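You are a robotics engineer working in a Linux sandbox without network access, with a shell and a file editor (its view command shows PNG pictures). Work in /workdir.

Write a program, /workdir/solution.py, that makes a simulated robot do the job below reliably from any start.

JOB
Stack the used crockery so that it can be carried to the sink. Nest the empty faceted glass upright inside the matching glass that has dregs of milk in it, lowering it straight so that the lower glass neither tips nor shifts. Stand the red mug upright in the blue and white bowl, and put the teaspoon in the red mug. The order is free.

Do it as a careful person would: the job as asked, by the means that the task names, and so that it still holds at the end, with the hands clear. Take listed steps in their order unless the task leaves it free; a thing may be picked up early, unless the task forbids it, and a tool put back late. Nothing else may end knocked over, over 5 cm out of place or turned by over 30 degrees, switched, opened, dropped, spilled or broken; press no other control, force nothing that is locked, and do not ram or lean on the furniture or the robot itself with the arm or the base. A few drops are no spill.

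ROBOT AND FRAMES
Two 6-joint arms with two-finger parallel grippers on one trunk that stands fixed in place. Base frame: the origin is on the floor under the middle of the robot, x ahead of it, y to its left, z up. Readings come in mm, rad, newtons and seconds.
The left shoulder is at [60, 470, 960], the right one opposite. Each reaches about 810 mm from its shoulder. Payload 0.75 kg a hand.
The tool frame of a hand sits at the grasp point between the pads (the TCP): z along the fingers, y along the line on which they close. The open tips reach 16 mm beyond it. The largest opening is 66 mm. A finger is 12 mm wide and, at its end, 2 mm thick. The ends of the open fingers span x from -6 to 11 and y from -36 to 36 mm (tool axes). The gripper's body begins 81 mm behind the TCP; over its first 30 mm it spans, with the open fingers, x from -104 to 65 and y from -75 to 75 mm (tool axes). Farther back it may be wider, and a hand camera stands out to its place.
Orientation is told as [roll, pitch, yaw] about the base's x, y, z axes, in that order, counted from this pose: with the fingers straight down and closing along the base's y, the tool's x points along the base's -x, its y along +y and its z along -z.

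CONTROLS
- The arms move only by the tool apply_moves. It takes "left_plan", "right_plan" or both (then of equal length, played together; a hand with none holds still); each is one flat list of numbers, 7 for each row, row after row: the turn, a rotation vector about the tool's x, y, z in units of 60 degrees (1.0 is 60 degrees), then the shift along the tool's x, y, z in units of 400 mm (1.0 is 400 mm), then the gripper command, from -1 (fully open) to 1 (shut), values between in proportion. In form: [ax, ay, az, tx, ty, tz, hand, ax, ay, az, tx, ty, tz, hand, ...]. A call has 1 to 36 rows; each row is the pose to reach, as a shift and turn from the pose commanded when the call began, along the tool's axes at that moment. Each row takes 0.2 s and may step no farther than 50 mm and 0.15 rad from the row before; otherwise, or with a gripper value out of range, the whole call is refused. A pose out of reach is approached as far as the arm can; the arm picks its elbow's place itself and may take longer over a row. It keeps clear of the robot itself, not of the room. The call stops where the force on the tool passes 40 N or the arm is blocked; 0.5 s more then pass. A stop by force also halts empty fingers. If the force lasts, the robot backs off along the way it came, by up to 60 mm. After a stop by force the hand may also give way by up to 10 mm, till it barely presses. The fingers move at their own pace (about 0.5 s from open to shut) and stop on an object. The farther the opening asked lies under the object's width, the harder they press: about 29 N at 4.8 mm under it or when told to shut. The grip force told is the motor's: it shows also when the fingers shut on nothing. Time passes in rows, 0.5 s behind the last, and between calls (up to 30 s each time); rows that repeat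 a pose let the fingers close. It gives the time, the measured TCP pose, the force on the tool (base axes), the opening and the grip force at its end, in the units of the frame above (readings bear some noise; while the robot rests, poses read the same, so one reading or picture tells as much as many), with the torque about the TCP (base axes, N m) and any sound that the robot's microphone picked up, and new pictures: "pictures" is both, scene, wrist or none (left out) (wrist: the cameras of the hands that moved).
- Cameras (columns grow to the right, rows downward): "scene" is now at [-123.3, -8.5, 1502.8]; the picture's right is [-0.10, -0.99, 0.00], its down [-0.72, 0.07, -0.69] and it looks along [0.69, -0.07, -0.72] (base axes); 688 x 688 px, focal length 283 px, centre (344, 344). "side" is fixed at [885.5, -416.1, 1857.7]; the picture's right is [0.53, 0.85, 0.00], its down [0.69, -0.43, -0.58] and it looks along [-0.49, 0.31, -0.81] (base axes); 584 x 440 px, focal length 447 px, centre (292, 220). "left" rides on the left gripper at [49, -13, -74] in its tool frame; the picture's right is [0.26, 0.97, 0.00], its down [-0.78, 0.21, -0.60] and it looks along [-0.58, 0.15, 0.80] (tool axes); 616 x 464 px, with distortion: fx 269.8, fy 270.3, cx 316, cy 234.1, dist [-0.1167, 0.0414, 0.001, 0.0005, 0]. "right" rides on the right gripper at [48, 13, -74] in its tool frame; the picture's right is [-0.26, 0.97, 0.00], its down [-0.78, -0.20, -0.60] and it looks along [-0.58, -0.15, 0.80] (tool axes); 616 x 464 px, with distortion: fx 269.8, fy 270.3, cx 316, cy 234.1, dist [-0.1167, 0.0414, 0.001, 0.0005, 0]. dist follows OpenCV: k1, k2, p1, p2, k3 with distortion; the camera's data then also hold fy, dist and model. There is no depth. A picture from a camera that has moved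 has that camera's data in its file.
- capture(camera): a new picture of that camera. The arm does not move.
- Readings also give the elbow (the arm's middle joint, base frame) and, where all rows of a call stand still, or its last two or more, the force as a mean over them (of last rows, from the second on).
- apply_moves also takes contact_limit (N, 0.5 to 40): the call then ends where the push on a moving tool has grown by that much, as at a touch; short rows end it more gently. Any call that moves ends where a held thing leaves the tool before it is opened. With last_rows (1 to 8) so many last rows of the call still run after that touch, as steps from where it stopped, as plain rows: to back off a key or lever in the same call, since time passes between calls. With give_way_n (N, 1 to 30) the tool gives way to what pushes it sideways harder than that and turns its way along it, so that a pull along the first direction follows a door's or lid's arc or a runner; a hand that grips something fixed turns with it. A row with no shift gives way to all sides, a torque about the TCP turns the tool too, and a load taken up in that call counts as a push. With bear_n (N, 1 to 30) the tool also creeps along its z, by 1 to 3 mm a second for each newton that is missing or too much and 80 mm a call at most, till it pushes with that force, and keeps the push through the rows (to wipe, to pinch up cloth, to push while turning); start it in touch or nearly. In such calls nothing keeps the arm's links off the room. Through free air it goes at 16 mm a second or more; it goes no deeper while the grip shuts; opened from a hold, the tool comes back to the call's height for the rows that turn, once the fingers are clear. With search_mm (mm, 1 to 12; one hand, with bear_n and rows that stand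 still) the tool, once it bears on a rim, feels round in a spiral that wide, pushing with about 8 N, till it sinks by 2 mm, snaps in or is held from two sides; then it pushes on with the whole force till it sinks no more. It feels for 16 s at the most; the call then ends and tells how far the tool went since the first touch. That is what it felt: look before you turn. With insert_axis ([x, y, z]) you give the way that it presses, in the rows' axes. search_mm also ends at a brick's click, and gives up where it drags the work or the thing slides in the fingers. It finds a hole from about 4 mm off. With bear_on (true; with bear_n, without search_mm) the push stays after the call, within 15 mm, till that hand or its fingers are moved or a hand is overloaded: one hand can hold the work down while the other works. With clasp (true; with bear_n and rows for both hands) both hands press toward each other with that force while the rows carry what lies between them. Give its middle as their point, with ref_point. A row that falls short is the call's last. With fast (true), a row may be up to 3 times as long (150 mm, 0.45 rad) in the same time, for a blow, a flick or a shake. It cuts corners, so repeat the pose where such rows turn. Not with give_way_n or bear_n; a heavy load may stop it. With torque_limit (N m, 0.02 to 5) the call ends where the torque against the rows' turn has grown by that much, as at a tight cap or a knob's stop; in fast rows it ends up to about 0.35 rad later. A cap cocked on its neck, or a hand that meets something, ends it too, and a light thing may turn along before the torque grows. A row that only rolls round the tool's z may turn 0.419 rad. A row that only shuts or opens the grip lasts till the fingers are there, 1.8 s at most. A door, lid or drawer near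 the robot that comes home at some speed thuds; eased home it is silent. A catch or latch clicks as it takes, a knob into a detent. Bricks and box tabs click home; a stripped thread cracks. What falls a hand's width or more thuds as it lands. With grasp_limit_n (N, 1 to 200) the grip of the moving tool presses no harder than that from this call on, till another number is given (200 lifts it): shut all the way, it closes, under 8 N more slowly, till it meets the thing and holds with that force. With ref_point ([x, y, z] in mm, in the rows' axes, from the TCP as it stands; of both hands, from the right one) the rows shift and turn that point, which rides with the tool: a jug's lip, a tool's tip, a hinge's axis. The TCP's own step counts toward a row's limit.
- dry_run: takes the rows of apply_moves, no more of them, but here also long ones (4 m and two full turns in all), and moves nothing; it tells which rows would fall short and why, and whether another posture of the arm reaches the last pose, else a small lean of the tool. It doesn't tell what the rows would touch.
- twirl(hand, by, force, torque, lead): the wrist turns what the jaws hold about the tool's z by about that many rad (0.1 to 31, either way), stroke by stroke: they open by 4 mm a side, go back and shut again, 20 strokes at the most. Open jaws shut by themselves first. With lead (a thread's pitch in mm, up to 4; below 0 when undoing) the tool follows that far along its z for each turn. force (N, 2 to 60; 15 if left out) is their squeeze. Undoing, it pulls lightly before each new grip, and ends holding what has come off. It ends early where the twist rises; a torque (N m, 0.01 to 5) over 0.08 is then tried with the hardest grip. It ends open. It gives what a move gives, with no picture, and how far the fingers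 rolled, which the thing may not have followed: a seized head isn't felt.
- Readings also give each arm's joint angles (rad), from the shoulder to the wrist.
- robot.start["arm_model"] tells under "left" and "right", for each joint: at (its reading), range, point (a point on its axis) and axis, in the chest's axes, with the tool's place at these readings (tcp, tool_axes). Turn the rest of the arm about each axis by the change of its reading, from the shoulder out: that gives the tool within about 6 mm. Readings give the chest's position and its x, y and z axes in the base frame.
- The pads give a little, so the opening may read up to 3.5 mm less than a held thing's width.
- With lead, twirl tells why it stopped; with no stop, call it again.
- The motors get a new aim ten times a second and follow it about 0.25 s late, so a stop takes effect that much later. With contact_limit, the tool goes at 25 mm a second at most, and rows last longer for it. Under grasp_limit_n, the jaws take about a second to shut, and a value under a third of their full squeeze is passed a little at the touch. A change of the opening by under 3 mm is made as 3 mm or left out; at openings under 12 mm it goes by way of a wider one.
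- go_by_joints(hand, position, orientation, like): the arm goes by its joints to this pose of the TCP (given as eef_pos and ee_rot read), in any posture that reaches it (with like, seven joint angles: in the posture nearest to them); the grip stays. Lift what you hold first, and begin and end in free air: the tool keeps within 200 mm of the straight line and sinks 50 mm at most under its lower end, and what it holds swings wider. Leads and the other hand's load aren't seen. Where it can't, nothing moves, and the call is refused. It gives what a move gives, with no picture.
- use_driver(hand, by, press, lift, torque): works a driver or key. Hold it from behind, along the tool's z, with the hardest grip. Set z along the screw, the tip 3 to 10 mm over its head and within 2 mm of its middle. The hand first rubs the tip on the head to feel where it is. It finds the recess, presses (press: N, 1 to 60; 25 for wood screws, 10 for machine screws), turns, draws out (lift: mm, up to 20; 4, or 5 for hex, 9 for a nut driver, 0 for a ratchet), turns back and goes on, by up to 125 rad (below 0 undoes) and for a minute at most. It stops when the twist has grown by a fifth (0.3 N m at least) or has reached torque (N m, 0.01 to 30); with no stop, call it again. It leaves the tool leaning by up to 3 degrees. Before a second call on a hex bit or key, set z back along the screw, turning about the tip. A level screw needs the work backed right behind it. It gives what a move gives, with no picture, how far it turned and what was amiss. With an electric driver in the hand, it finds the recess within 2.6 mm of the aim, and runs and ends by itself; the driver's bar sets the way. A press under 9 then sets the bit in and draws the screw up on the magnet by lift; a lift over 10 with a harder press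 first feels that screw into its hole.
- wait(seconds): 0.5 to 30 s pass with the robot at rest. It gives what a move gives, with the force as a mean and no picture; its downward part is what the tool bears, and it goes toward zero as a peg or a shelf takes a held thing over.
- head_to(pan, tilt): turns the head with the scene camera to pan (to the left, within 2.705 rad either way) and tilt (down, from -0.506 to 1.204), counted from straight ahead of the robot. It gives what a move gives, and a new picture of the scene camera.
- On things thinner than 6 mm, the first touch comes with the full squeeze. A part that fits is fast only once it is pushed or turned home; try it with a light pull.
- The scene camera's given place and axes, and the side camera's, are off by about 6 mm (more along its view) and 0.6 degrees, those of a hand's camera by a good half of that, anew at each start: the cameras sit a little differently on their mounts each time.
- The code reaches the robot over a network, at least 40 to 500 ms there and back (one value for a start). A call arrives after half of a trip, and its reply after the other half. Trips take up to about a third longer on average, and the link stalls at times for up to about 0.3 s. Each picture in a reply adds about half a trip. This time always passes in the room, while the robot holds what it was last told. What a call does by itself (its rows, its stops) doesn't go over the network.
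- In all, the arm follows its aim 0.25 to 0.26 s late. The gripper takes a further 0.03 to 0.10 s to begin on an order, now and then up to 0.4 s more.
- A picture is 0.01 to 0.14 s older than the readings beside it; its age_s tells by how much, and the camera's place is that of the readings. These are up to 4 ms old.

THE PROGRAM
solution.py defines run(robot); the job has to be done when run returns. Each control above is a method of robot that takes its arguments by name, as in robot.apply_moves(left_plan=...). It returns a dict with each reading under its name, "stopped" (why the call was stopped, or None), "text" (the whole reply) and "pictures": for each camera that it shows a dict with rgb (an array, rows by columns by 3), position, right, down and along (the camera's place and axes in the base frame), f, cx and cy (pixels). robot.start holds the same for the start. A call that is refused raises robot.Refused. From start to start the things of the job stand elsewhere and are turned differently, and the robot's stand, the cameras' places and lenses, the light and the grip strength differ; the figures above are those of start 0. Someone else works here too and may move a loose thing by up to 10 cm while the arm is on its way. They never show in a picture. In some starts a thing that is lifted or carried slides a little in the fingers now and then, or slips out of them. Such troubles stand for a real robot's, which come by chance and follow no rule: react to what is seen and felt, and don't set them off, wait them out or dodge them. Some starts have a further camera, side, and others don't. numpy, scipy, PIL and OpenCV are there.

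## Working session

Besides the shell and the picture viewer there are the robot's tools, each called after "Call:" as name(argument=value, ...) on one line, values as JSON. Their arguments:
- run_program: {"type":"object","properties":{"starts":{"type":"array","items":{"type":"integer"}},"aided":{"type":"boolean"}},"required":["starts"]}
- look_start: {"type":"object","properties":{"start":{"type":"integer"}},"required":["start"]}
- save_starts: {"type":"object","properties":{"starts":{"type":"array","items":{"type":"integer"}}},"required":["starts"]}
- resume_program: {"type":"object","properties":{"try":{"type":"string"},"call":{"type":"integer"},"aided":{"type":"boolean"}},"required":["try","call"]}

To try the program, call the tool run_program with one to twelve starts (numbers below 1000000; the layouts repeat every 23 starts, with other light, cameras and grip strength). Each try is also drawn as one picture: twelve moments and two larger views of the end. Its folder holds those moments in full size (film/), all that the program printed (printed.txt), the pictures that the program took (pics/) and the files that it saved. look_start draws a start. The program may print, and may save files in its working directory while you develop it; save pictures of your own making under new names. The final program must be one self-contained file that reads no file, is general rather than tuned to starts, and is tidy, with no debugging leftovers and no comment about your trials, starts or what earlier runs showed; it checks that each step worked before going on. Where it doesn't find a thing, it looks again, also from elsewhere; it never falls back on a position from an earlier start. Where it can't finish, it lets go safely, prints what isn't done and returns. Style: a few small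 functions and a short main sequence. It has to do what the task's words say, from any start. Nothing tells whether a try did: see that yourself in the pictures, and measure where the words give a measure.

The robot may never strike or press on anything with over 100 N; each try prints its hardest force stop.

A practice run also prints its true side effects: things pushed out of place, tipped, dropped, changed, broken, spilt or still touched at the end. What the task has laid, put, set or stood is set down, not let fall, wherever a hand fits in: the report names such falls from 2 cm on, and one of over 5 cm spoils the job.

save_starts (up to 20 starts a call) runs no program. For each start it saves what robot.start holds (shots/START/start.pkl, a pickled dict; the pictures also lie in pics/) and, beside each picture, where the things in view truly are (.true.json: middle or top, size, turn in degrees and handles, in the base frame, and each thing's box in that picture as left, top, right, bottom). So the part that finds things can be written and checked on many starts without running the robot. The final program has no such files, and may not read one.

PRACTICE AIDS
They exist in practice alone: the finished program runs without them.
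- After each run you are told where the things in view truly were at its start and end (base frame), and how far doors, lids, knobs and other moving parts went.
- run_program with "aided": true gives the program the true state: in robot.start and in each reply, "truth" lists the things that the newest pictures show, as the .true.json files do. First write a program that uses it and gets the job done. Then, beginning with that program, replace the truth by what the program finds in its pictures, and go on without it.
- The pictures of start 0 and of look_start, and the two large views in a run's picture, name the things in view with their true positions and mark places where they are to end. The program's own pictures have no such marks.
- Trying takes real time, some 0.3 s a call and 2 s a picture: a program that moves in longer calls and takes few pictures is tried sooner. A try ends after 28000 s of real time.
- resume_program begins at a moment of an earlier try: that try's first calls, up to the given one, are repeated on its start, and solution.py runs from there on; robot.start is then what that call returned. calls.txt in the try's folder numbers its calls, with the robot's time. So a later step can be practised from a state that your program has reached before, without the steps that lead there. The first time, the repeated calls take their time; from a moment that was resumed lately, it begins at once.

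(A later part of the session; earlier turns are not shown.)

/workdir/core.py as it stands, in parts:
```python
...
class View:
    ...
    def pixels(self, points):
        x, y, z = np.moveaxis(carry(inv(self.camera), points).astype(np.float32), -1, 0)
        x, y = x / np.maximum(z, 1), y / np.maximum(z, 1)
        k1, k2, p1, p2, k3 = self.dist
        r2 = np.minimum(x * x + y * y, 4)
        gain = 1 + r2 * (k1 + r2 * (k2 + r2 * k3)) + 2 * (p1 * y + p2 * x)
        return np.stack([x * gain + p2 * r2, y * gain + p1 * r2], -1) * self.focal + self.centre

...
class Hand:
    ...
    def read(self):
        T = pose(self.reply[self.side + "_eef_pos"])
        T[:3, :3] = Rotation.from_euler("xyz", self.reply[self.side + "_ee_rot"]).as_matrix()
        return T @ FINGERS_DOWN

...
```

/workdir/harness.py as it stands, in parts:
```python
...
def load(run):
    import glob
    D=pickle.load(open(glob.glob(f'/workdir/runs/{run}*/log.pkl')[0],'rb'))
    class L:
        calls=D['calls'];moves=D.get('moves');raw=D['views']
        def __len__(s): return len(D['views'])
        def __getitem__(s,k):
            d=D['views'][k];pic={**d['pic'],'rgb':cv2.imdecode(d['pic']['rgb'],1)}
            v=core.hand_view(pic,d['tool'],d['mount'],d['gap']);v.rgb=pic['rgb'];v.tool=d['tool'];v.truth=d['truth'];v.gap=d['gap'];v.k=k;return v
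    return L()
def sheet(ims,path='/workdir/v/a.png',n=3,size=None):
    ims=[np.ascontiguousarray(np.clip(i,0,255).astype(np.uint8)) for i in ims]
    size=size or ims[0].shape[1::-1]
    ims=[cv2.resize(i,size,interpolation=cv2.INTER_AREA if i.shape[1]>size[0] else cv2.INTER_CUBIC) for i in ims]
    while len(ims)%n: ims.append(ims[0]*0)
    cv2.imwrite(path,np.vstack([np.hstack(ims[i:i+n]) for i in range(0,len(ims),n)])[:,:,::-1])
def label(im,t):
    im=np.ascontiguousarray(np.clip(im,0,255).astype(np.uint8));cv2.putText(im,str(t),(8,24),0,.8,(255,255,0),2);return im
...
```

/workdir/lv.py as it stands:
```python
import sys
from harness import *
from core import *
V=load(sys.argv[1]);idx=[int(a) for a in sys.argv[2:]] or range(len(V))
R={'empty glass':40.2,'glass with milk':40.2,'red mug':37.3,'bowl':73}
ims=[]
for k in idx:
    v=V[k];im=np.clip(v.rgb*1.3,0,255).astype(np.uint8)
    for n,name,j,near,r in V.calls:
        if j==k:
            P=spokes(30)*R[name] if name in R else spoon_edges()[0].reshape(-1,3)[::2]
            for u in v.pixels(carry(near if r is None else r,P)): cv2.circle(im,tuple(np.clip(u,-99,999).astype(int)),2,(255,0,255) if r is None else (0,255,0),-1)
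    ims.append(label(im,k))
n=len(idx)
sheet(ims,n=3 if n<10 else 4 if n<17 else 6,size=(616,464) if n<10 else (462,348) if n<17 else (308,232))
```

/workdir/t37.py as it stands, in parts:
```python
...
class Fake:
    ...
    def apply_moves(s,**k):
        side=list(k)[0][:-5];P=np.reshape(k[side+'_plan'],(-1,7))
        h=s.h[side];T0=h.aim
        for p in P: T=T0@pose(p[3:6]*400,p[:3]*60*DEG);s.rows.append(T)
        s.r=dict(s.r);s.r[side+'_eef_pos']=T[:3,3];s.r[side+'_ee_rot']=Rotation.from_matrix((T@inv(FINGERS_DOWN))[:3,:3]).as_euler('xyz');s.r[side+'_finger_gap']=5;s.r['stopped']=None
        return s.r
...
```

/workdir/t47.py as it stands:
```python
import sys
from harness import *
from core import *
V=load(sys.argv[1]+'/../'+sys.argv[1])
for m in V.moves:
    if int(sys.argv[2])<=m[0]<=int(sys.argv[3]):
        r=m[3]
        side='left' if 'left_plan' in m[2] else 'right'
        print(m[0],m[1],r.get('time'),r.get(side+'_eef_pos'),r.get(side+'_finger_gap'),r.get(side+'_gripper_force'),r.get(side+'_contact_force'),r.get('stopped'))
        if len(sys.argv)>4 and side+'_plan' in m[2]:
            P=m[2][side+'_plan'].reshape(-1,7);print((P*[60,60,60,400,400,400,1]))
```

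```bash
cd /workdir && python3 - <<'E'
s=open('harness.py').read()
s=s.replace("D=pickle.load(open(glob.glob(f'/workdir/runs/{run}*/log.pkl')[0],'rb'))","D=pickle.load(open((glob.glob(f'/workdir/runs/{run}/log.pkl') or glob.glob(f'/workdir/runs/{run}*/log.pkl'))[0],'rb'))")
open('harness.py','w').write(s)
s=open('t47.py').read().replace("sys.argv[1]+'/../'+sys.argv[1]","sys.argv[1]")
open('t47.py','w').write(s)
E
python3 t47.py 013_start1 41 45; awk '/PLAN t333/,0' runs/013_start15/printed.txt | cut -c1-200 | head -50
```

```text
41 apply_moves 77.9 [360.2, -74.9, 1012.6] 3.3 21.3 [9.1, 10.8, 1.1] None
42 apply_moves 80.2 [360.0, -75.1, 1023.1] 3.3 21.0 [-15.9, -17.1, -11.2] None
43 capture None None None None None None
44 apply_moves 84.6 [390.0, -203.4, 1125.9] 0.0 16.5 [-14.0, -11.6, -12.1] stopped in row 17 (right hand): the held thing left the tool; the commanded pose is now the measured one
45 apply_moves 86.9 [390.8, -203.0, 1125.3] 28.1 0.1 [4.3, 2.8, 3.7] None
PLAN t333 teaspoon right tilt -40 [ 0.8  0.8  0.9  0.6  1.1 -1.2] relay [-0.7 -0.2  0.3  1.6  0.7  0.1] [-1.2  0.1  0.2] 56
 v44 c174 teaspoon: a=0.86 [437.1  84.3 920. ] yaw 98 tilt 0.0 d [ 1.4 -0.4  0. ] | err [-0.9 -0.7  0. ] true yaw 98.0 tilt 0
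 v45 c176 teaspoon: a=0.92 [435.9  86.3 920. ] yaw 97 tilt 0.0 d [-1.2  2.   0. ] | err [-2.1  1.3  0. ] true yaw 98.0 tilt 0
  located teaspoon [435.9  86.3 920. ] yaw 97 tilt 0.0 | err [-2.1  1.3  0. ] true yaw 98.0 tilt 0
 v46 c178 teaspoon: a=0.74 [436.5  84.4 920. ] yaw 98 tilt 0.0 d [ 0.6 -1.9  0. ] | err [-1.5 -0.6  0. ] true yaw 98.0 tilt 0
 v47 c180 teaspoon: a=0.37 None  | err [-34.5 -59.6   0. ] true yaw 95.0 tilt 13
Trouble: the teaspoon is no longer where it was.
  let go 66.0 None
 v48 c187 red mug: a=0.80 [ 458.8  288.4 1031.2] yaw 0 tilt 5.1 d [ 0.2 -0.6  0.9] | err [-0.5  0.1  3.7] true yaw 100.0 tilt 2
 v49 c189 red mug: a=0.94 [ 459.4  288.8 1030. ] yaw 0 tilt 1.9 d [ 0.6  0.3 -1.2] | err [0.1 0.5 2.5] true yaw 100.0 tilt 2
  located red mug [ 459.4  288.8 1030. ] yaw 96 tilt 1.9 | err [0.1 0.5 2.5] true yaw 100.0 tilt 2
  IS_IN v49 teaspoon False 0.94 [436.5  84.4 920. ] yaw 98 tilt 0.0 False
 v50 c191 teaspoon: a=0.92 [473.7 141.7 920. ] yaw 97 tilt 0.0 d [ 0.2 -2.2  0. ] | err [ 2.7 -2.3  0. ] true yaw 95.0 tilt 13
 v51 c193 teaspoon: a=0.89 [473.3 143.1 920. ] yaw 96 tilt 0.0 d [-0.3  1.4  0. ] | err [ 2.3 -0.9  0. ] true yaw 95.0 tilt 13
  located teaspoon [473.3 143.1 920. ] yaw 96 tilt 0.0 | err [ 2.3 -0.9  0. ] true yaw 95.0 tilt 13
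PLAN t397 teaspoon left tilt 10 [-0.7  0.7  1.  -0.1  1.4 -2.3] relay [ 1.1  0.  -0.  -2.7 -0.4 -2.5] [-1.1  0.4  0.3] 57
 v52 c195 teaspoon: a=0.86 [473.5 142.7 920. ] yaw 96 tilt 0.0 d [ 0.2 -0.4  0. ] | err [ 2.5 -1.3  0. ] true yaw 95.0 tilt 13
 v53 c197 teaspoon: a=0.83 [472.9 143.  920. ] yaw 97 tilt 0.0 d [-0.6  0.4  0. ] | err [ 1.9 -1.   0. ] true yaw 95.0 tilt 13
   lower c211 left 6.2 gap 28.2 off [ 1.1 -0.3] 25:24.7/7 .. 6:9.0/7 3:6.1/14 -0:6.1/17 -3:6.0/18 -6:6.0/20 3:6.2/-2
Trouble: the teaspoon is not between the fingers.
  let go 1.7 None
 v54 c219 red mug: a=0.80 [ 458.   288.8 1031.2] yaw 0 tilt 5.4 d [-0.4 -0.5  1.2] | err [-1.3  0.5  3.7] true yaw 100.0 tilt 2
 v55 c221 red mug: a=0.94 [ 459.1  288.5 1030.3] yaw 0 tilt 1.8 d [ 1.1 -0.3 -0.9] | err [-0.2  0.2  2.8] true yaw 100.0 tilt 2
  located red mug [ 459.1  288.5 1030.3] yaw 96 tilt 1.8 | err [-0.2  0.2  2.8] true yaw 100.0 tilt 2
  IS_IN v55 teaspoon False 0.94 [472.9 142.1 920. ] yaw 0 tilt 0.0 False
 v56 c223 teaspoon: a=0.85 [497.2 134.3 920. ] yaw 77 tilt 0.0 d [0.8 1.7 0. ] | err [ 3.2 -1.7  0. ] true yaw 74.0 tilt 13
 v57 c225 teaspoon: a=0.76 [496.2 135.7 920. ] yaw 77 tilt 0.0 d [-0.9  1.5  0. ] | err [ 2.2 -0.3  0. ] true yaw 74.0 tilt 13
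  located teaspoon [496.2 135.7 920. ] yaw 77 tilt 0.0 | err [ 2.2 -0.3  0. ] true yaw 74.0 tilt 13
Trouble: no hand can take the teaspoon where it stands.
 v58 c227 red mug: a=0.82 [ 458.3  288.5 1030.7] yaw 0 tilt 5.4 d [ 0.3 -0.5  0.4] | err [-1.   0.2  3.2] true yaw 100.0 tilt 2
 v59 c229 red mug: a=0.92 [ 459.   288.6 1030.2] yaw 0 tilt 2.0 d [ 0.7  0.1 -0.5] | err [-0.3  0.3  2.7] true yaw 100.0 tilt 2
  located red mug [ 459.   288.6 1030.2] yaw 96 tilt 2.0 | err [-0.3  0.3  2.7] true yaw 100.0 tilt 2
  IS_IN v59 teaspoon False 0.92 [496.2 135.7 920. ] yaw 77 tilt 0.0 False
 v60 c231 teaspoon: a=0.84 [495.6 135.3 920. ] yaw 75 tilt 0.0 d [-0.2  0.1  0. ] | err [ 1.6 -0.7  0. ] true yaw 74.0 tilt 13
 v61 c233 teaspoon: a=0.81 [496.9 135.3 920. ] yaw 75 tilt 0.0 d [ 1.4 -0.1  0. ] | err [ 2.9 -0.7  0. ] true yaw 74.0 tilt 13
  located teaspoon [496.9 135.3 920. ] yaw 75 tilt 0.0 | err [ 2.9 -0.7  0. ] true yaw 74.0 tilt 13
Trouble: no hand can take the teaspoon where it stands.
 v62 c235 red mug: a=0.85 [ 457.8  288.7 1031.9] yaw -0 tilt 3.6 d [-0.2 -0.4  1.7] | err [-1.5  0.4  4.4] true yaw 100.0 tilt 2
 v63 c237 red mug: a=0.94 [ 458.8  288.7 1030.3] yaw 0 tilt 1.8 d [ 1.   0.  -1.5] | err [-0.5  0.5  2.8] true yaw 100.0 tilt 2
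  located red mug [ 458.8  288.7 1030.3] yaw 96 tilt 1.8 | err [-0.5  0.5  2.8] true yaw 100.0 tilt 2
  IS_IN v63 teaspoon False 0.94 [496.9 135.3 920. ] yaw 75 tilt 0.0 False
 v64 c239 teaspoon: a=0.85 [495.8 138.  920. ] yaw 76 tilt 0.0 d [0.9 3.2 0. ] | err [1.8 2.  0. ] true yaw 74.0 tilt 13
 v65 c241 teaspoon: a=0.78 [496.6 136.1 920. ] yaw 77 tilt 0.0 d [ 0.7 -1.9  0. ] | err [2.6 0.1 0. ] true yaw 74.0 tilt 13
  located teaspoon [496.6 136.1 920. ] yaw 77 tilt 0.0 | err [2.6 0.1 0. ] true yaw 74.0 tilt 13
Trouble: no hand can take the teaspoon where it stands.
 v66 c243 red mug: a=0.81 [ 458.3  288.8 1031.1] yaw -0 tilt 4.2 d [-1.  -0.4  0.8] | err [-1.   0.5  3.6] true yaw 100.0 tilt 2
 v67 c245 red mug: a=0.92 [ 459.1  288.5 1030. ] yaw 0 tilt 2.1 d [ 0.8 -0.3 -1.2] | err [-0.2  0.2  2.5] true yaw 100.0 tilt 2
  located red mug [ 459.1  288.5 1030. ] yaw 96 tilt 2.1 | err [-0.2  0.2  2.5] true yaw 100.0 tilt 2
  IS_IN v67 teaspoon False 0.92 [496.6 136.1 920. ] yaw 77 tilt 0.0 False
 v68 c247 teaspoon: a=0.82 [495.1 136.2 920. ] yaw 76 tilt 0.0 d [-1.   0.6  0. ] | err [1.1 0.2 0. ] true yaw 74.0 tilt 13
```

```bash
cd /workdir && awk '/PLAN t229/,/PLAN t346/' runs/013_start12/printed.txt | cut -c1-220 | head -40;  awk '/PLAN t346/,0' runs/013_start12/printed.txt | cut -c1-220 | grep -E "lower|HELD|IS_IN"; echo ======; awk '/PLAN t224/,/PLAN t424/' runs/013_start0/printed.txt | cut -c1-220 | head -60
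```

```text
PLAN t229 teaspoon left tilt -20 [-0.7  0.2  1.8 -0.3  0.9  1. ]  [ 0.9 -0.4  0.5 -2.   1.1 -0.3] [-1.3 -0.1  1.7] 33
 v28 c124 teaspoon: a=0.89 [370.7 121.6 920. ] yaw -87 tilt 0.0 d [0.2 0.2 0. ] | err [-4.3  0.6  0. ] true yaw -87.0 tilt 0
 v29 c126 teaspoon: a=0.78 [370.8 120.7 920. ] yaw -86 tilt 0.0 d [ 0.1 -0.9  0. ] | err [-4.2 -0.3  0. ] true yaw -87.0 tilt 0
   lower c138 left 7.2 gap 28.3 off [-0.1 -0.1] 23:30.2/7 .. 3:10.7/7 0:7.5/9 -3:7.4/14 -6:7.3/19 -9:7.5/23 0:7.2/3
 v30 c141 HELD teaspoon: a=0.96 [367.3 119.  933.2] yaw -87 tilt 0.2 hold [-43.2  -0.8  34. ] chg [-1.9 -0.8  0.7  0.  -0.   0. ] | err [-5.7 -2.   0.2] true yaw -86.0 tilt 1
 v25 c141 red mug: a=0.95 [ 437.4  342.4 1029.1] yaw -84 tilt 2.3 d [ 0.5 -0.4  0.7] | err [-6.9 -0.4  1.6] true yaw -82.0 tilt 2
  carried c142 t269 lowest 131 off [ 0.5 -1.4] [-0.5 -0.3  1.8  0.6  0.9  2.5]
 v31 c143 HELD teaspoon: a=1.00 [ 451.5  339.6 1120.6] yaw -178 tilt 73.5 hold [-42.2  -0.5  33.6] chg [ 0.9  0.2 -0.3  0.  -0.   0. ] | err [0.5 0.6 4.6] true yaw -176.0 tilt 74
  MOVED? v31 red mug False sum -10.2 seen 13 at [-1  1]
   lower c165 left -1.4 gap 8.0 off [-0.8 -1.1] 122:108.8/9 .. 12:11.7/7 9:8.3/8 6:6.1/6 3:4.6/8 -0:3.8/10 -3:-1.4/9
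Trouble: the teaspoon does not come to rest where it should.
  carried c166 t305 lowest 132 off [-0.6  2.1] [-0.7  0.1  1.5 -0.2  1.3  0.9]
   lower c174 left 7.3 gap 8.0 off [ 0.3 -2.3] 10:15.6/6 .. 6:12.6/7 3:10.2/7 -0:7.7/8 -3:7.3/14 -6:7.2/17 -1:7.3/5
  let go 8.0 [371.  118.2 920.8] yaw -87 tilt 0.7
 v32 c180 red mug: a=0.93 [ 429.   342.3 1029.7] yaw 0 tilt 6.5 d [0.1 0.9 0.6] | err [-11.4  -0.3   2.2] true yaw -79.0 tilt 7
 v33 c182 red mug: a=0.88 [ 430.4  341.9 1027.6] yaw 0 tilt 6.7 d [ 1.4 -0.4 -2.1] | err [-10.   -0.7   0.1] true yaw -79.0 tilt 7
  located red mug [ 430.4  341.9 1027.6] yaw -76 tilt 6.7 | err [-10.   -0.7   0.1] true yaw -79.0 tilt 7
  IS_IN v33 teaspoon False 0.88 [370.8 120.7 920. ] yaw -86 tilt 0.0 False
 v34 c184 teaspoon: a=0.84 [371.9 119.7 920. ] yaw -85 tilt 0.0 d [ 0.2 -2.   0. ] | err [-5.1 -0.3  0. ] true yaw -86.0 tilt 0
 v35 c186 teaspoon: a=0.87 [372.6 119.2 920. ] yaw -86 tilt 0.0 d [ 0.7 -0.5  0. ] | err [-4.4 -0.8  0. ] true yaw -86.0 tilt 0
  located teaspoon [372.6 119.2 920. ] yaw -86 tilt 0.0 | err [-4.4 -0.8  0. ] true yaw -86.0 tilt 0
PLAN t346 teaspoon left tilt -20 [-0.7  0.2  1.8 -0.3  0.9  1. ]  [ 0.9 -0.3  0.2 -2.   1.2 -0.3] [-1.3 -0.2  1.8] 51
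   lower c202 left 7.4 gap 27.6 off [-0.4 -0.2] 23:28.9/6 .. 4:11.1/7 1:8.2/6 -2:7.3/14 -5:7.3/20 -8:7.3/22 1:7.4/1
 v38 c205 HELD teaspoon: a=0.91 [369.3 118.5 934.2] yaw -86 tilt 0.4 hold [-41.7  -0.2  33.6] chg [-0.5 -0.2  0.2  0.  -0.   0. ] | err [-5.7 -2.5  0.2] true yaw -86.0 tilt 0
 v39 c208 HELD teaspoon: a=1.00 [ 449.5  342.1 1122.9] yaw -177 tilt 73.9 hold [-40.5  -0.8  33.2] chg [ 1.2 -0.5 -0.4  0.  -0.   0. ] | err [0.5 2.1 4.9] true yaw -174.0 tilt 74
   lower c230 left 3.3 gap 8.0 off [-1.5 -3.8] 126:112.6/9 .. 14:13.4/8 11:10.4/6 8:7.0/6 5:5.7/8 2:5.3/10 6:3.3/2
  IS_IN v40 teaspoon True 0.98 [ 447.7  342.1 1003.3] yaw 180 tilt 74.0 [('facet', 558, -288, 999, 1), ('facet', 558, -287, 965, 0), ('mug', 444, 324, 980, 6), ('cerea', 444, 337, 954, 0), ('teasp', 452, 339, 999, 66)]
======
PLAN t224 red mug left tilt 50 [-0.9  0.6  1.1  0.2  0.6  2.8]  [-0.8  0.1  0.4  1.9  0.2  1.7] [-0.3 -0.1 -0.7] 22
 v27 c100 red mug: a=0.90 [ 534.3   -9.2 1017.1] yaw 80 tilt 0.0 d [-0.   0.1  2.1] | err [-4.7  2.6  2.6] true yaw 81.0 tilt 0
 v28 c102 red mug: a=0.99 [ 535.    -9.7 1016.5] yaw 80 tilt 0.0 d [ 0.7 -0.5 -0.7] | err [-4.   2.1  2. ] true yaw 81.0 tilt 0
   lower c115 left 1.6 gap 27.7 off [ 1.9 -0.2] 25:19.8/7 .. 8:4.9/7 5:2.6/9 2:2.5/12 -1:2.4/13 -4:2.0/15 4:1.6/2
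 v29 c118 HELD red mug: a=1.00 [ 536.2   -8.4 1024.1] yaw 80 tilt 6.1 hold [  6.1 -37.1   6.9] chg [-3.1  1.   2.7 -1.4 -5.6 -0.8] | err [ 0.6  1.5 -0.4] true yaw 86.0 tilt 3
 v24 c118 bowl: a=1.00 [452.4 228.3 988. ] yaw 0 tilt 0.0 d [-2.9  0.   0. ] | err [-2.6  0.3  0. ] true yaw 135.0 tilt 0
  carried c120 t273 lowest 87 off [-0.1 -0.8] [-0.8 -0.1  1.8  0.8  0.7  2.1]
 v30 c121 HELD red mug: a=1.00 [ 453.3  221.1 1102.3] yaw 105 tilt 0.8 hold [  5.7 -36.9   6.3] chg [-0.4  0.3 -0.6  0.3  1.2  0.4] | err [-5.5  3.8  0.8] true yaw 111.0 tilt 9
  MOVED? v30 bowl False sum -3.4 seen 5 at [-5  3]
   lower c136 left 10.1 gap 6.8 off [0.8 1. ] 75:73.7/5 .. 21:20.2/5 16:16.2/5 13:12.2/5 9:11.4/8 6:11.1/8 11:10.1/-0
  let go 6.8 [ 455.1  222.8 1028.6] yaw 105 tilt 0.8
 v31 c143 bowl: a=1.00 [451.8 227.1 988. ] yaw -0 tilt 0.0 d [-0.7 -1.2  0. ] | err [-3.2  0.1  0. ] true yaw 138.0 tilt 0
  IS_IN v31 red mug False 0.99 [ 454.1  222.  1029. ] yaw 105 tilt 0.0 False
 v32 c145 bowl: a=0.98 [451.9 227.  988. ] yaw 0 tilt 0.0 d [-0.4  0.9  0. ] | err [-3.1 -0.   0. ] true yaw 138.0 tilt 0
 v33 c147 bowl: a=1.00 [452.  227.4 988. ] yaw 0 tilt 0.0 d [ 0.1  0.4 -0. ] | err [-3.   0.4  0. ] true yaw 138.0 tilt 0
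  located bowl [452.  227.4 988. ] yaw 0 tilt 0.0 | err [-3.   0.4  0. ] true yaw 138.0 tilt 0
  IS_IN v33 red mug False 0.98 [ 454.1  222.  1029. ] yaw 105 tilt 0.0 False
 v34 c149 red mug: a=0.96 [ 443.6  219.  1029.2] yaw -0 tilt 10.5 d [ 1.  -0.5  0.2] | err [-12.4  -0.7   1.7] true yaw 115.0 tilt 10
 v35 c151 red mug: a=0.97 [ 443.9  218.2 1028.4] yaw -0 tilt 9.9 d [ 0.2 -0.8 -0.8] | err [-12.2  -1.6   0.9] true yaw 115.0 tilt 10
  located red mug [ 443.9  218.2 1028.4] yaw 112 tilt 9.9 | err [-12.2  -1.6   0.9] true yaw 115.0 tilt 10
PLAN t331 red mug left tilt 10 [-0.6  0.1  1.6 -0.   1.2 -2.4]  [-0.8 -0.   0.4  2.   0.2  1.7] [-0.3  0.1 -0.1] 41
 v36 c153 red mug: a=0.96 [ 444.7  218.5 1028.6] yaw 112 tilt 10.1 d [0.8 0.3 0.2] | err [-11.4  -1.3   1.1] true yaw 115.0 tilt 10
 v37 c155 red mug: a=0.91 [ 444.3  218.4 1027.7] yaw 112 tilt 9.9 d [-0.4 -0.1 -0.9] | err [-11.8  -1.4   0.2] true yaw 115.0 tilt 10
   lower c165 left 0.1 gap 27.9 off [-0.6  1.5] 24:24.0/8 .. 15:14.9/7 12:12.4/7 9:9.3/6 6:6.4/7 3:3.3/8 -0:0.1/8
 v38 c168 HELD red mug: a=0.98 [ 441.5  219.6 1036.3] yaw 112 tilt 7.8 hold [  4.2 -36.7   1.4] chg [-0.9  1.4  1.1 -2.5 -1.2 -0.1] | err [-9.4 -2.6 -0.2] true yaw 118.0 tilt 8
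 v33 c168 bowl: a=1.00 [451.7 227.5 988. ] yaw 0 tilt 0.0 d [-0.4  0.1 -0. ] | err [-2.3 -1.5  0. ] true yaw 140.0 tilt 0
  carried c169 t366 lowest 87 off [ 0.1 -0.5] [-0.6  0.2  1.2 -0.1  1.6 -2.4]
 v39 c170 HELD red mug: a=0.99 [ 455.5  221.2 1102.1] yaw 120 tilt 1.0 hold [  4.3 -37.1   2. ] chg [ 0.2 -0.4  0.7 -0.1 -0.3 -0.6] | err [-2.7  1.6 -0.4] true yaw 126.0 tilt 1
  MOVED? v39 bowl False sum -22.4 seen 28 at [-1  2]
   lower c186 left 10.9 gap 4.6 off [-2.5  1.6] 93:75.2/8 .. 34:18.3/3 30:15.1/4 26:12.6/6 23:11.9/8 20:11.3/9 25:10.9/-8
  let go 4.6 [ 452.4  223.4 1029.3] yaw 120 tilt 0.8
 v40 c192 bowl: a=1.00 [450.7 229.1 988. ] yaw 0 tilt 0.0 d [-1.   1.6  0. ] | err [-3.3  0.1  0. ] true yaw 141.0 tilt 0
  located red mug [ 457.2  227.6 1029.8] yaw 124 tilt 3.6 | err [-2.   4.   2.3] true yaw 126.0 tilt 4
  IS_IN v40 red mug True 0.87 [ 457.2  227.6 1029.8] yaw 124 tilt 3.6 [('facet', 540, -402, 996, 1), ('facet', 540, -402, 965, 0), ('mug', 448, 239, 980, 4), ('cerea', 454, 229, 954, 0), ('teasp', 418, 30, 927, 0)]
 v41 c194 red mug: a=0.90 [ 457.2  228.  1029.3] yaw -0 tilt 3.0 d [ 1.  -0.1 -0.6] | err [-2.   4.4  1.8] true yaw 126.0 tilt 4
 v42 c196 red mug: a=0.89 [ 457.4  227.7 1029. ] yaw -0 tilt 4.1 d [ 0.2 -0.4 -0.3] | err [-1.7  4.   1.5] true yaw 126.0 tilt 4
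  located red mug [ 457.4  227.7 1029. ] yaw 124 tilt 4.1 | err [-1.7  4.   1.5] true yaw 126.0 tilt 4
  IS_IN v42 teaspoon False 0.89 [422.3  36.1 920. ] yaw 95 tilt 0.0 False
 v43 c198 teaspoon: a=0.83 [414.1  30.8 920. ] yaw 98 tilt 0.0 d [ 1.2 -1.8  0. ] | err [-3.9  0.8  0. ] true yaw 98.0 tilt 0
 v44 c200 teaspoon: a=0.92 [414.4  30.1 920. ] yaw 98 tilt 0.0 d [ 0.3 -0.8  0. ] | err [-3.6  0.1  0. ] true yaw 98.0 tilt 0
  located teaspoon [414.4  30.1 920. ] yaw 98 tilt 0.0 | err [-3.6  0.1  0. ] true yaw 98.0 tilt 0
PLAN t424 teaspoon left tilt 20 [-0.8  0.7  0.9 -0.2  1.2 -2.6] relay [-0.9  0.   0.2  2.   0.3  1.6] [-0.3  0.2  0.3] 54
```

```bash
cd /workdir && cat > t48.py <<'E'
import sys
from harness import *
from core import *
V=load('013_start15')
ims=[]
for k in (45,46,47,51,52,53,57,61):
    v=V[k];t=[t for t in v.truth if t['name']=='teaspoon'][0];print(k,t)
    c=np.array(t['centre'],float);u=v.pixels(c).astype(int)
    im=np.pad(v.rgb,((200,200),(200,200),(0,0)))[u[1]+200-130:u[1]+200+130,u[0]+200-130:u[0]+200+130]
    ims.append(label(cv2.resize(im,(460,460),interpolation=cv2.INTER_CUBIC)*1.3,k))
sheet(ims,n=4)
E
python3 t48.py; cat t14.py
```

```text
45 {'name': 'teaspoon', 'centre': [438.0, 85.0, 927.0], 'size': [140.0, 29.0, 14.0], 'yaw': 98.0, 'tilt': 0, 'foot_top_z': [920.0, 934.0], 'handles': [[441.0, 66.0, 927.0]]}
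46 {'name': 'teaspoon', 'centre': [438.0, 85.0, 927.0], 'size': [140.0, 29.0, 14.0], 'yaw': 98.0, 'tilt': 0, 'foot_top_z': [920.0, 934.0], 'handles': [[441.0, 66.0, 927.0]]}
47 {'name': 'teaspoon', 'centre': [471.0, 144.0, 927.0], 'size': [140.0, 29.0, 14.0], 'yaw': 95.0, 'tilt': 13, 'foot_top_z': [917.0, 938.0], 'handles': [[473.0, 125.0, 927.0]]}
51 {'name': 'teaspoon', 'centre': [471.0, 144.0, 927.0], 'size': [140.0, 29.0, 14.0], 'yaw': 95.0, 'tilt': 13, 'foot_top_z': [917.0, 938.0], 'handles': [[473.0, 125.0, 927.0]]}
52 {'name': 'teaspoon', 'centre': [471.0, 144.0, 927.0], 'size': [140.0, 29.0, 14.0], 'yaw': 95.0, 'tilt': 13, 'foot_top_z': [917.0, 938.0], 'handles': [[473.0, 125.0, 927.0]]}
53 {'name': 'teaspoon', 'centre': [471.0, 144.0, 927.0], 'size': [140.0, 29.0, 14.0], 'yaw': 95.0, 'tilt': 13, 'foot_top_z': [917.0, 938.0], 'handles': [[473.0, 125.0, 927.0]]}
57 {'name': 'teaspoon', 'centre': [494.0, 136.0, 927.0], 'size': [140.0, 29.0, 14.0], 'yaw': 74.0, 'tilt': 13, 'foot_top_z': [917.0, 938.0], 'handles': [[489.0, 117.0, 927.0]]}
61 {'name': 'teaspoon', 'centre': [494.0, 136.0, 927.0], 'size': [140.0, 29.0, 14.0], 'yaw': 74.0, 'tilt': 13, 'foot_top_z': [917.0, 938.0], 'handles': [[489.0, 117.0, 927.0]]}
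from harness import *
from core import *
from t12 import truth
import time
class R: pass
def things():
    return dict(bowl=Vessel('bowl',(BOWL_RIM,),(68,),tint=BLUE),mug=Vessel('mug',(MUG_RIM,MUG_FLOOR),(95,109),tint=RED,handle=True),milk=Vessel('m',(GLASS_RIM,GLASS_LEDGE),(90,),milk=True),glass=Vessel('g',(GLASS_RIM,GLASS_LEDGE,GLASS_FLOOR),(90,117)),spoon=Spoon())
def setup(s):
    r=R();r.start=pickle.load(open(f'shots/{s}/start.pkl','rb'));T=truth(s)
    K=things();k=Kitchen.__new__(Kitchen);k.things=list(K.values());k.edge=find_edge(View(r.start['pictures']['scene']));k.hands=[Hand(r,x,k.edge) for x in('left','right')]
    for n,t in K.items():
        c=centre(T[n]);c[2]=920+t.height;t.pose=pose(c)@turn_z(T[n]['yaw']*DEG if n in('mug','spoon') else 0)
    return k,K
if __name__=='__main__':
  for s in (map(int,sys.argv[1:]) if sys.argv[1:] else range(23)):
    k,K=setup(s);t0=time.time();out=[]
    for a,b in(('glass','milk'),('mug','bowl'),('spoon','mug')):
        th=K[a];oth=k.others(th)
        for n in range(4):
            try: h,g,stop=plan(k,th,K[b])
            except Trouble as e: out.append(f'{a} NONE');th.pose=th.seats(K[b])[0];break
            G=th.pose@g;gc,goal=best_goal(h,th,inv(g),stop or th.seats(K[b]),oth);E=goal@g
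            out.append(f'{a} {h.side[0]} t{np.arcsin(G[2,0])/DEG:.0f} e{h.survey.joints(G)[2]:.1f}>{h.survey.joints(raised(E,hover_height(th,goal,oth)))[2]:.1f} c{pose_cost(h,G,oth):.1f}>{gc:.1f}'+(f' RELAY{goal[:2,3].round()}' if stop else ''));th.pose=goal
            if not stop: break
    print(s,int(k.edge),' | '.join(out),round(time.time()-t0,1))
```

View /workdir/v/a.png

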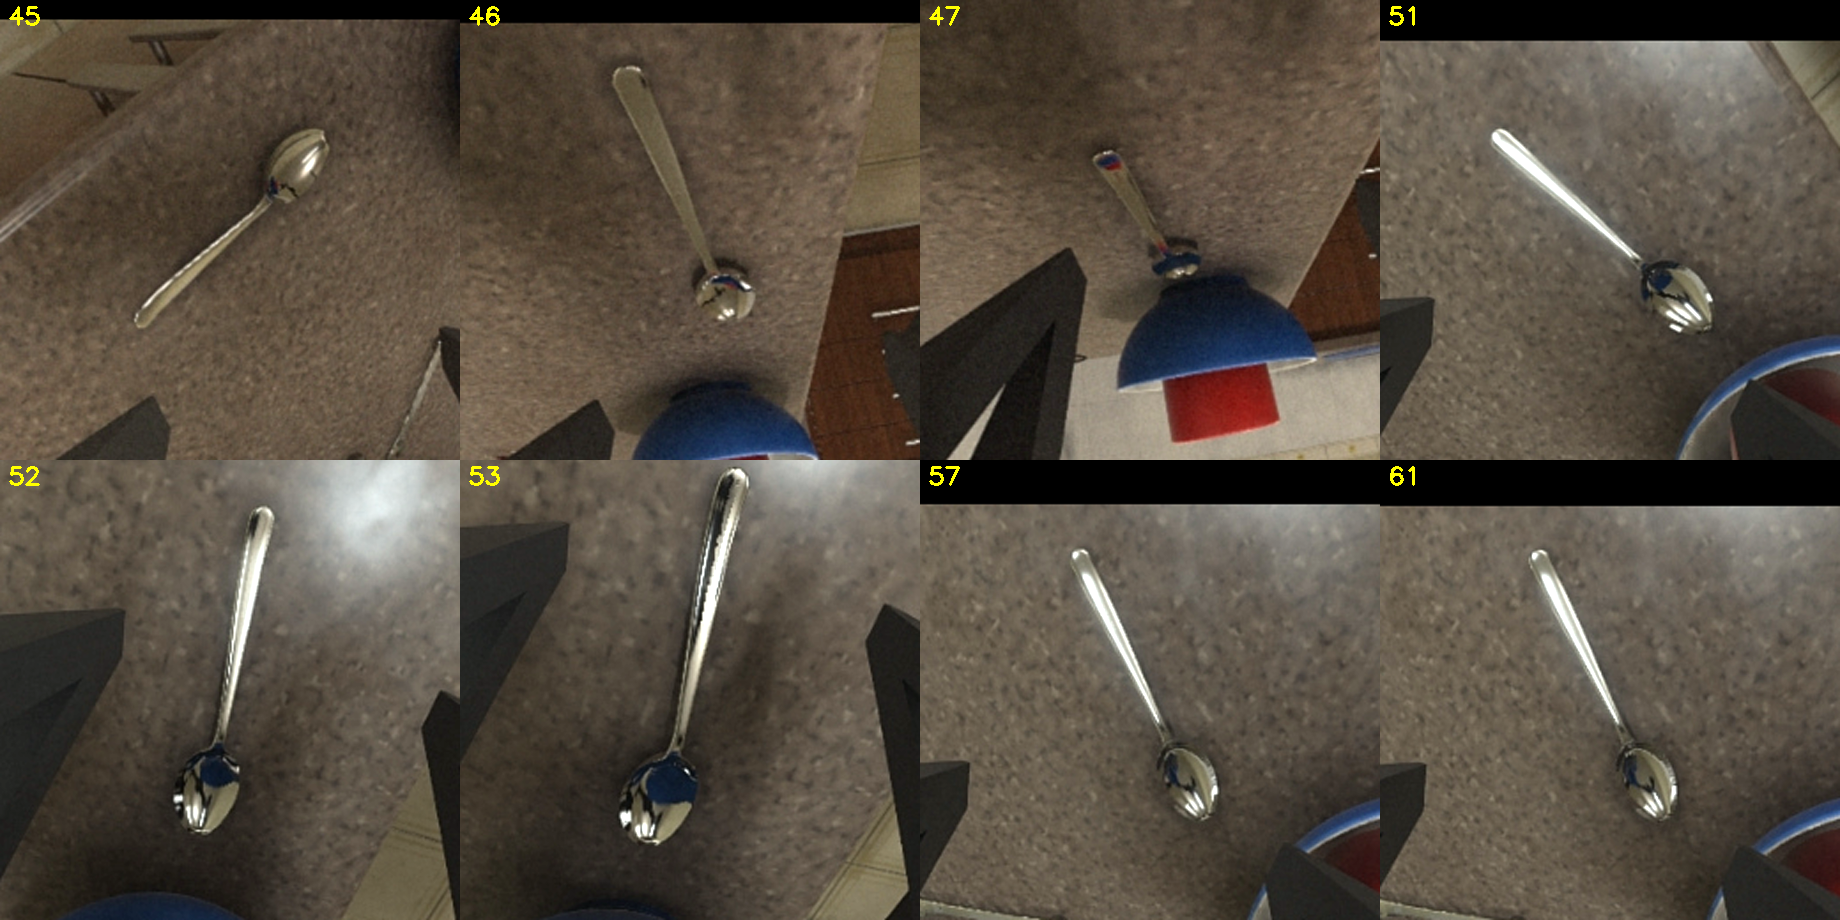

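```bash
cd /workdir
sed -n 205,216p runs/013_start15/calls.txt; python3 t47.py 013_start15 209 214; cat > solution.py <<'E'
import numpy as np
def run(robot):
    print(robot.start['left_finger_gap'],robot.start['left_eef_pos'])
    r=robot.apply_moves(left_plan=[0,0,0,0,0,-0.03,1]+[0,0,0,0,0,-0.06,1]+[0,0,0,0,0,-0.09,1]*2,pictures='wrist')
    print(r['left_finger_gap'],[t for t in r.get('truth',[]) if t['name']=='teaspoon'])
E
python3 lv.py 013_start0 28 29 30 38 39 31
```

```text
205 415.4 s apply_moves
206 416.6 s apply_moves
207 417.8 s apply_moves
208 418.9 s apply_moves
209 420.1 s apply_moves
210 421.3 s apply_moves
211 422.0 s apply_moves
212 423.4 s apply_moves
213 425.6 s apply_moves
214 427.0 s apply_moves
215 429.1 s apply_moves
216 432.3 s apply_moves
209 apply_moves 420.1 [477.5, 100.6, 933.3] 27.5 0.1 [12.4, -9.2, 18.0] None
210 apply_moves 421.3 [477.9, 100.7, 933.3] 28.6 1.5 [12.4, -9.1, 19.8] None
211 apply_moves 422.0 [477.0, 100.8, 933.5] 28.2 0.7 [-15.3, 14.3, -1.5] None
212 apply_moves 423.4 [476.4, 100.5, 934.4] 1.7 31.8 [-11.6, 9.0, 1.4] None
213 apply_moves 425.6 [476.2, 100.4, 950.2] 1.7 31.9 [0.0, 0.1, -8.7] None
214 apply_moves 427.0 [476.3, 100.5, 953.7] 27.5 0.0 [-2.4, 1.7, -8.7] None
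```

View /workdir/v/a.png

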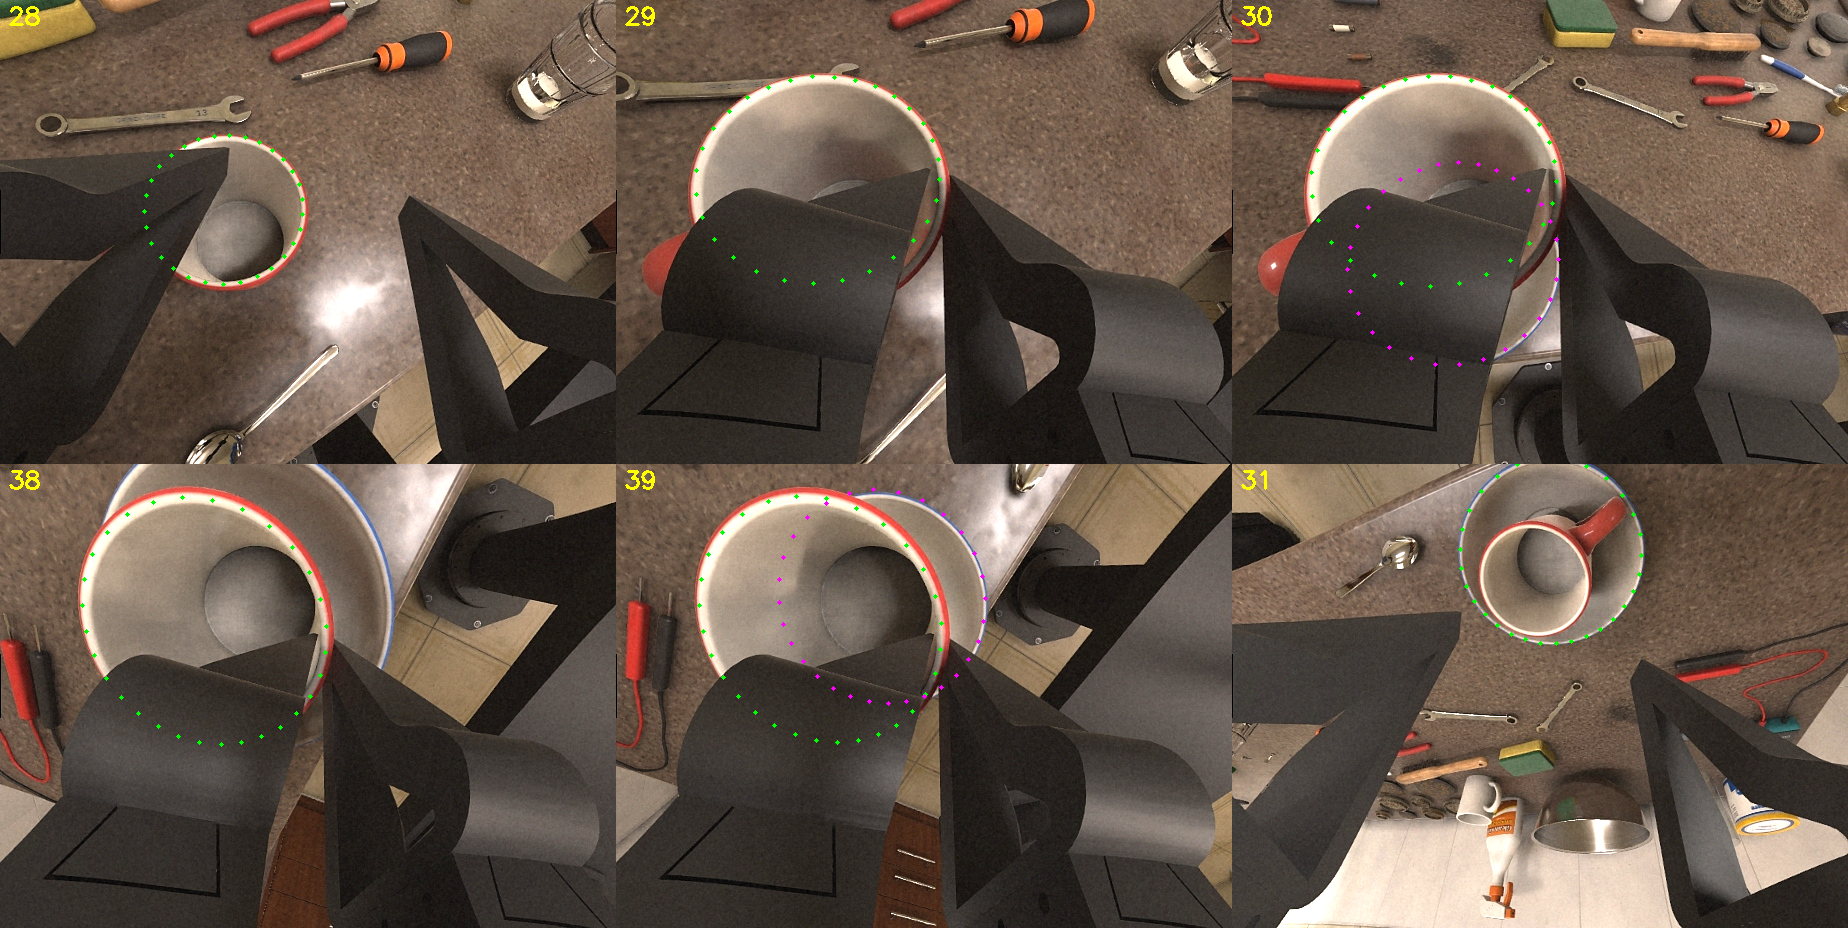

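Call:
resume_program(try="013_start15", call=212, aided=true)

```text
start 15: the program ran to its end; ended at 425 s after 1 calls; force stops 0; side effects: teaspoon is still touched; picture: runs/014_start15/film.png
truly, at the start (base frame, mm): faceted glass middle [516.0, -256.0, 965.0], turned 123.0 degrees; faceted glass middle [606.0, -401.0, 965.0], turned 119.0 degrees; mug middle [556.0, 6.0, 967.0], turned 103.0 degrees; cereal bowl middle [455.0, 296.0, 954.0], turned -22.0 degrees; teaspoon middle [438.0, 85.0, 927.0], turned 98.0 degrees; black probe middle [645.0, 377.0, 926.0], turned -90.0 degrees; red probe middle [670.0, 377.0, 926.0], turned -90.0 degrees
truly, at the end (base frame, mm): faceted glass middle [604.0, -401.0, 999.0], turned 81.0 degrees; faceted glass middle [605.0, -401.0, 965.0], turned 119.0 degrees; mug middle [456.0, 307.0, 980.0], turned 100.0 degrees; cereal bowl middle [457.0, 295.0, 954.0], turned -21.0 degrees; teaspoon middle [467.0, 147.0, 948.0], turned 89.0 degrees; spanner middle [675.0, 10.0, 924.0], turned -107.0 degrees; spanner middle [695.0, 165.0, 923.0], turned -42.0 degrees; black probe middle [645.0, 377.0, 926.0], turned -90.0 degrees; sponge middle [810.0, 70.0, 936.0]; red probe middle [670.0, 377.0, 926.0], turned -90.0 degrees; pliers middle [721.0, -202.0, 928.0], turned -81.0 degrees; cross-head screwdriver middle [650.0, -220.0, 934.0], turned 86.0 degrees; wire brush middle [798.0, -130.0, 940.0], turned -79.0 degrees; igniter battery middle [818.0, 370.0, 927.0], turned -82.0 degrees
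truly, parts that move: multimeter dial turns from -90 (shut) to 90 (open) degrees: 0 at the start, 0 to 0 on the way, 0 at the end; tool drawer slides from 0 (shut) to 420 (open) mm: 0 at the start, 0 to 0 on the way, 0 at the end
1.7 [476.4, 100.6, 934.6]
1.7 [{'name': 'teaspoon', 'centre': [467.0, 147.0, 948.0], 'size': [140.0, 29.0, 14.0], 'yaw': 89.0, 'tilt': 85, 'foot_top_z': [926.0, 970.0], 'handles': [[467.0, 128.0, 946.0]]}]
```

```bash
cd /workdir && ls runs/014_start15/pics | tail
```

```text
252_left.json
252_left.png
```

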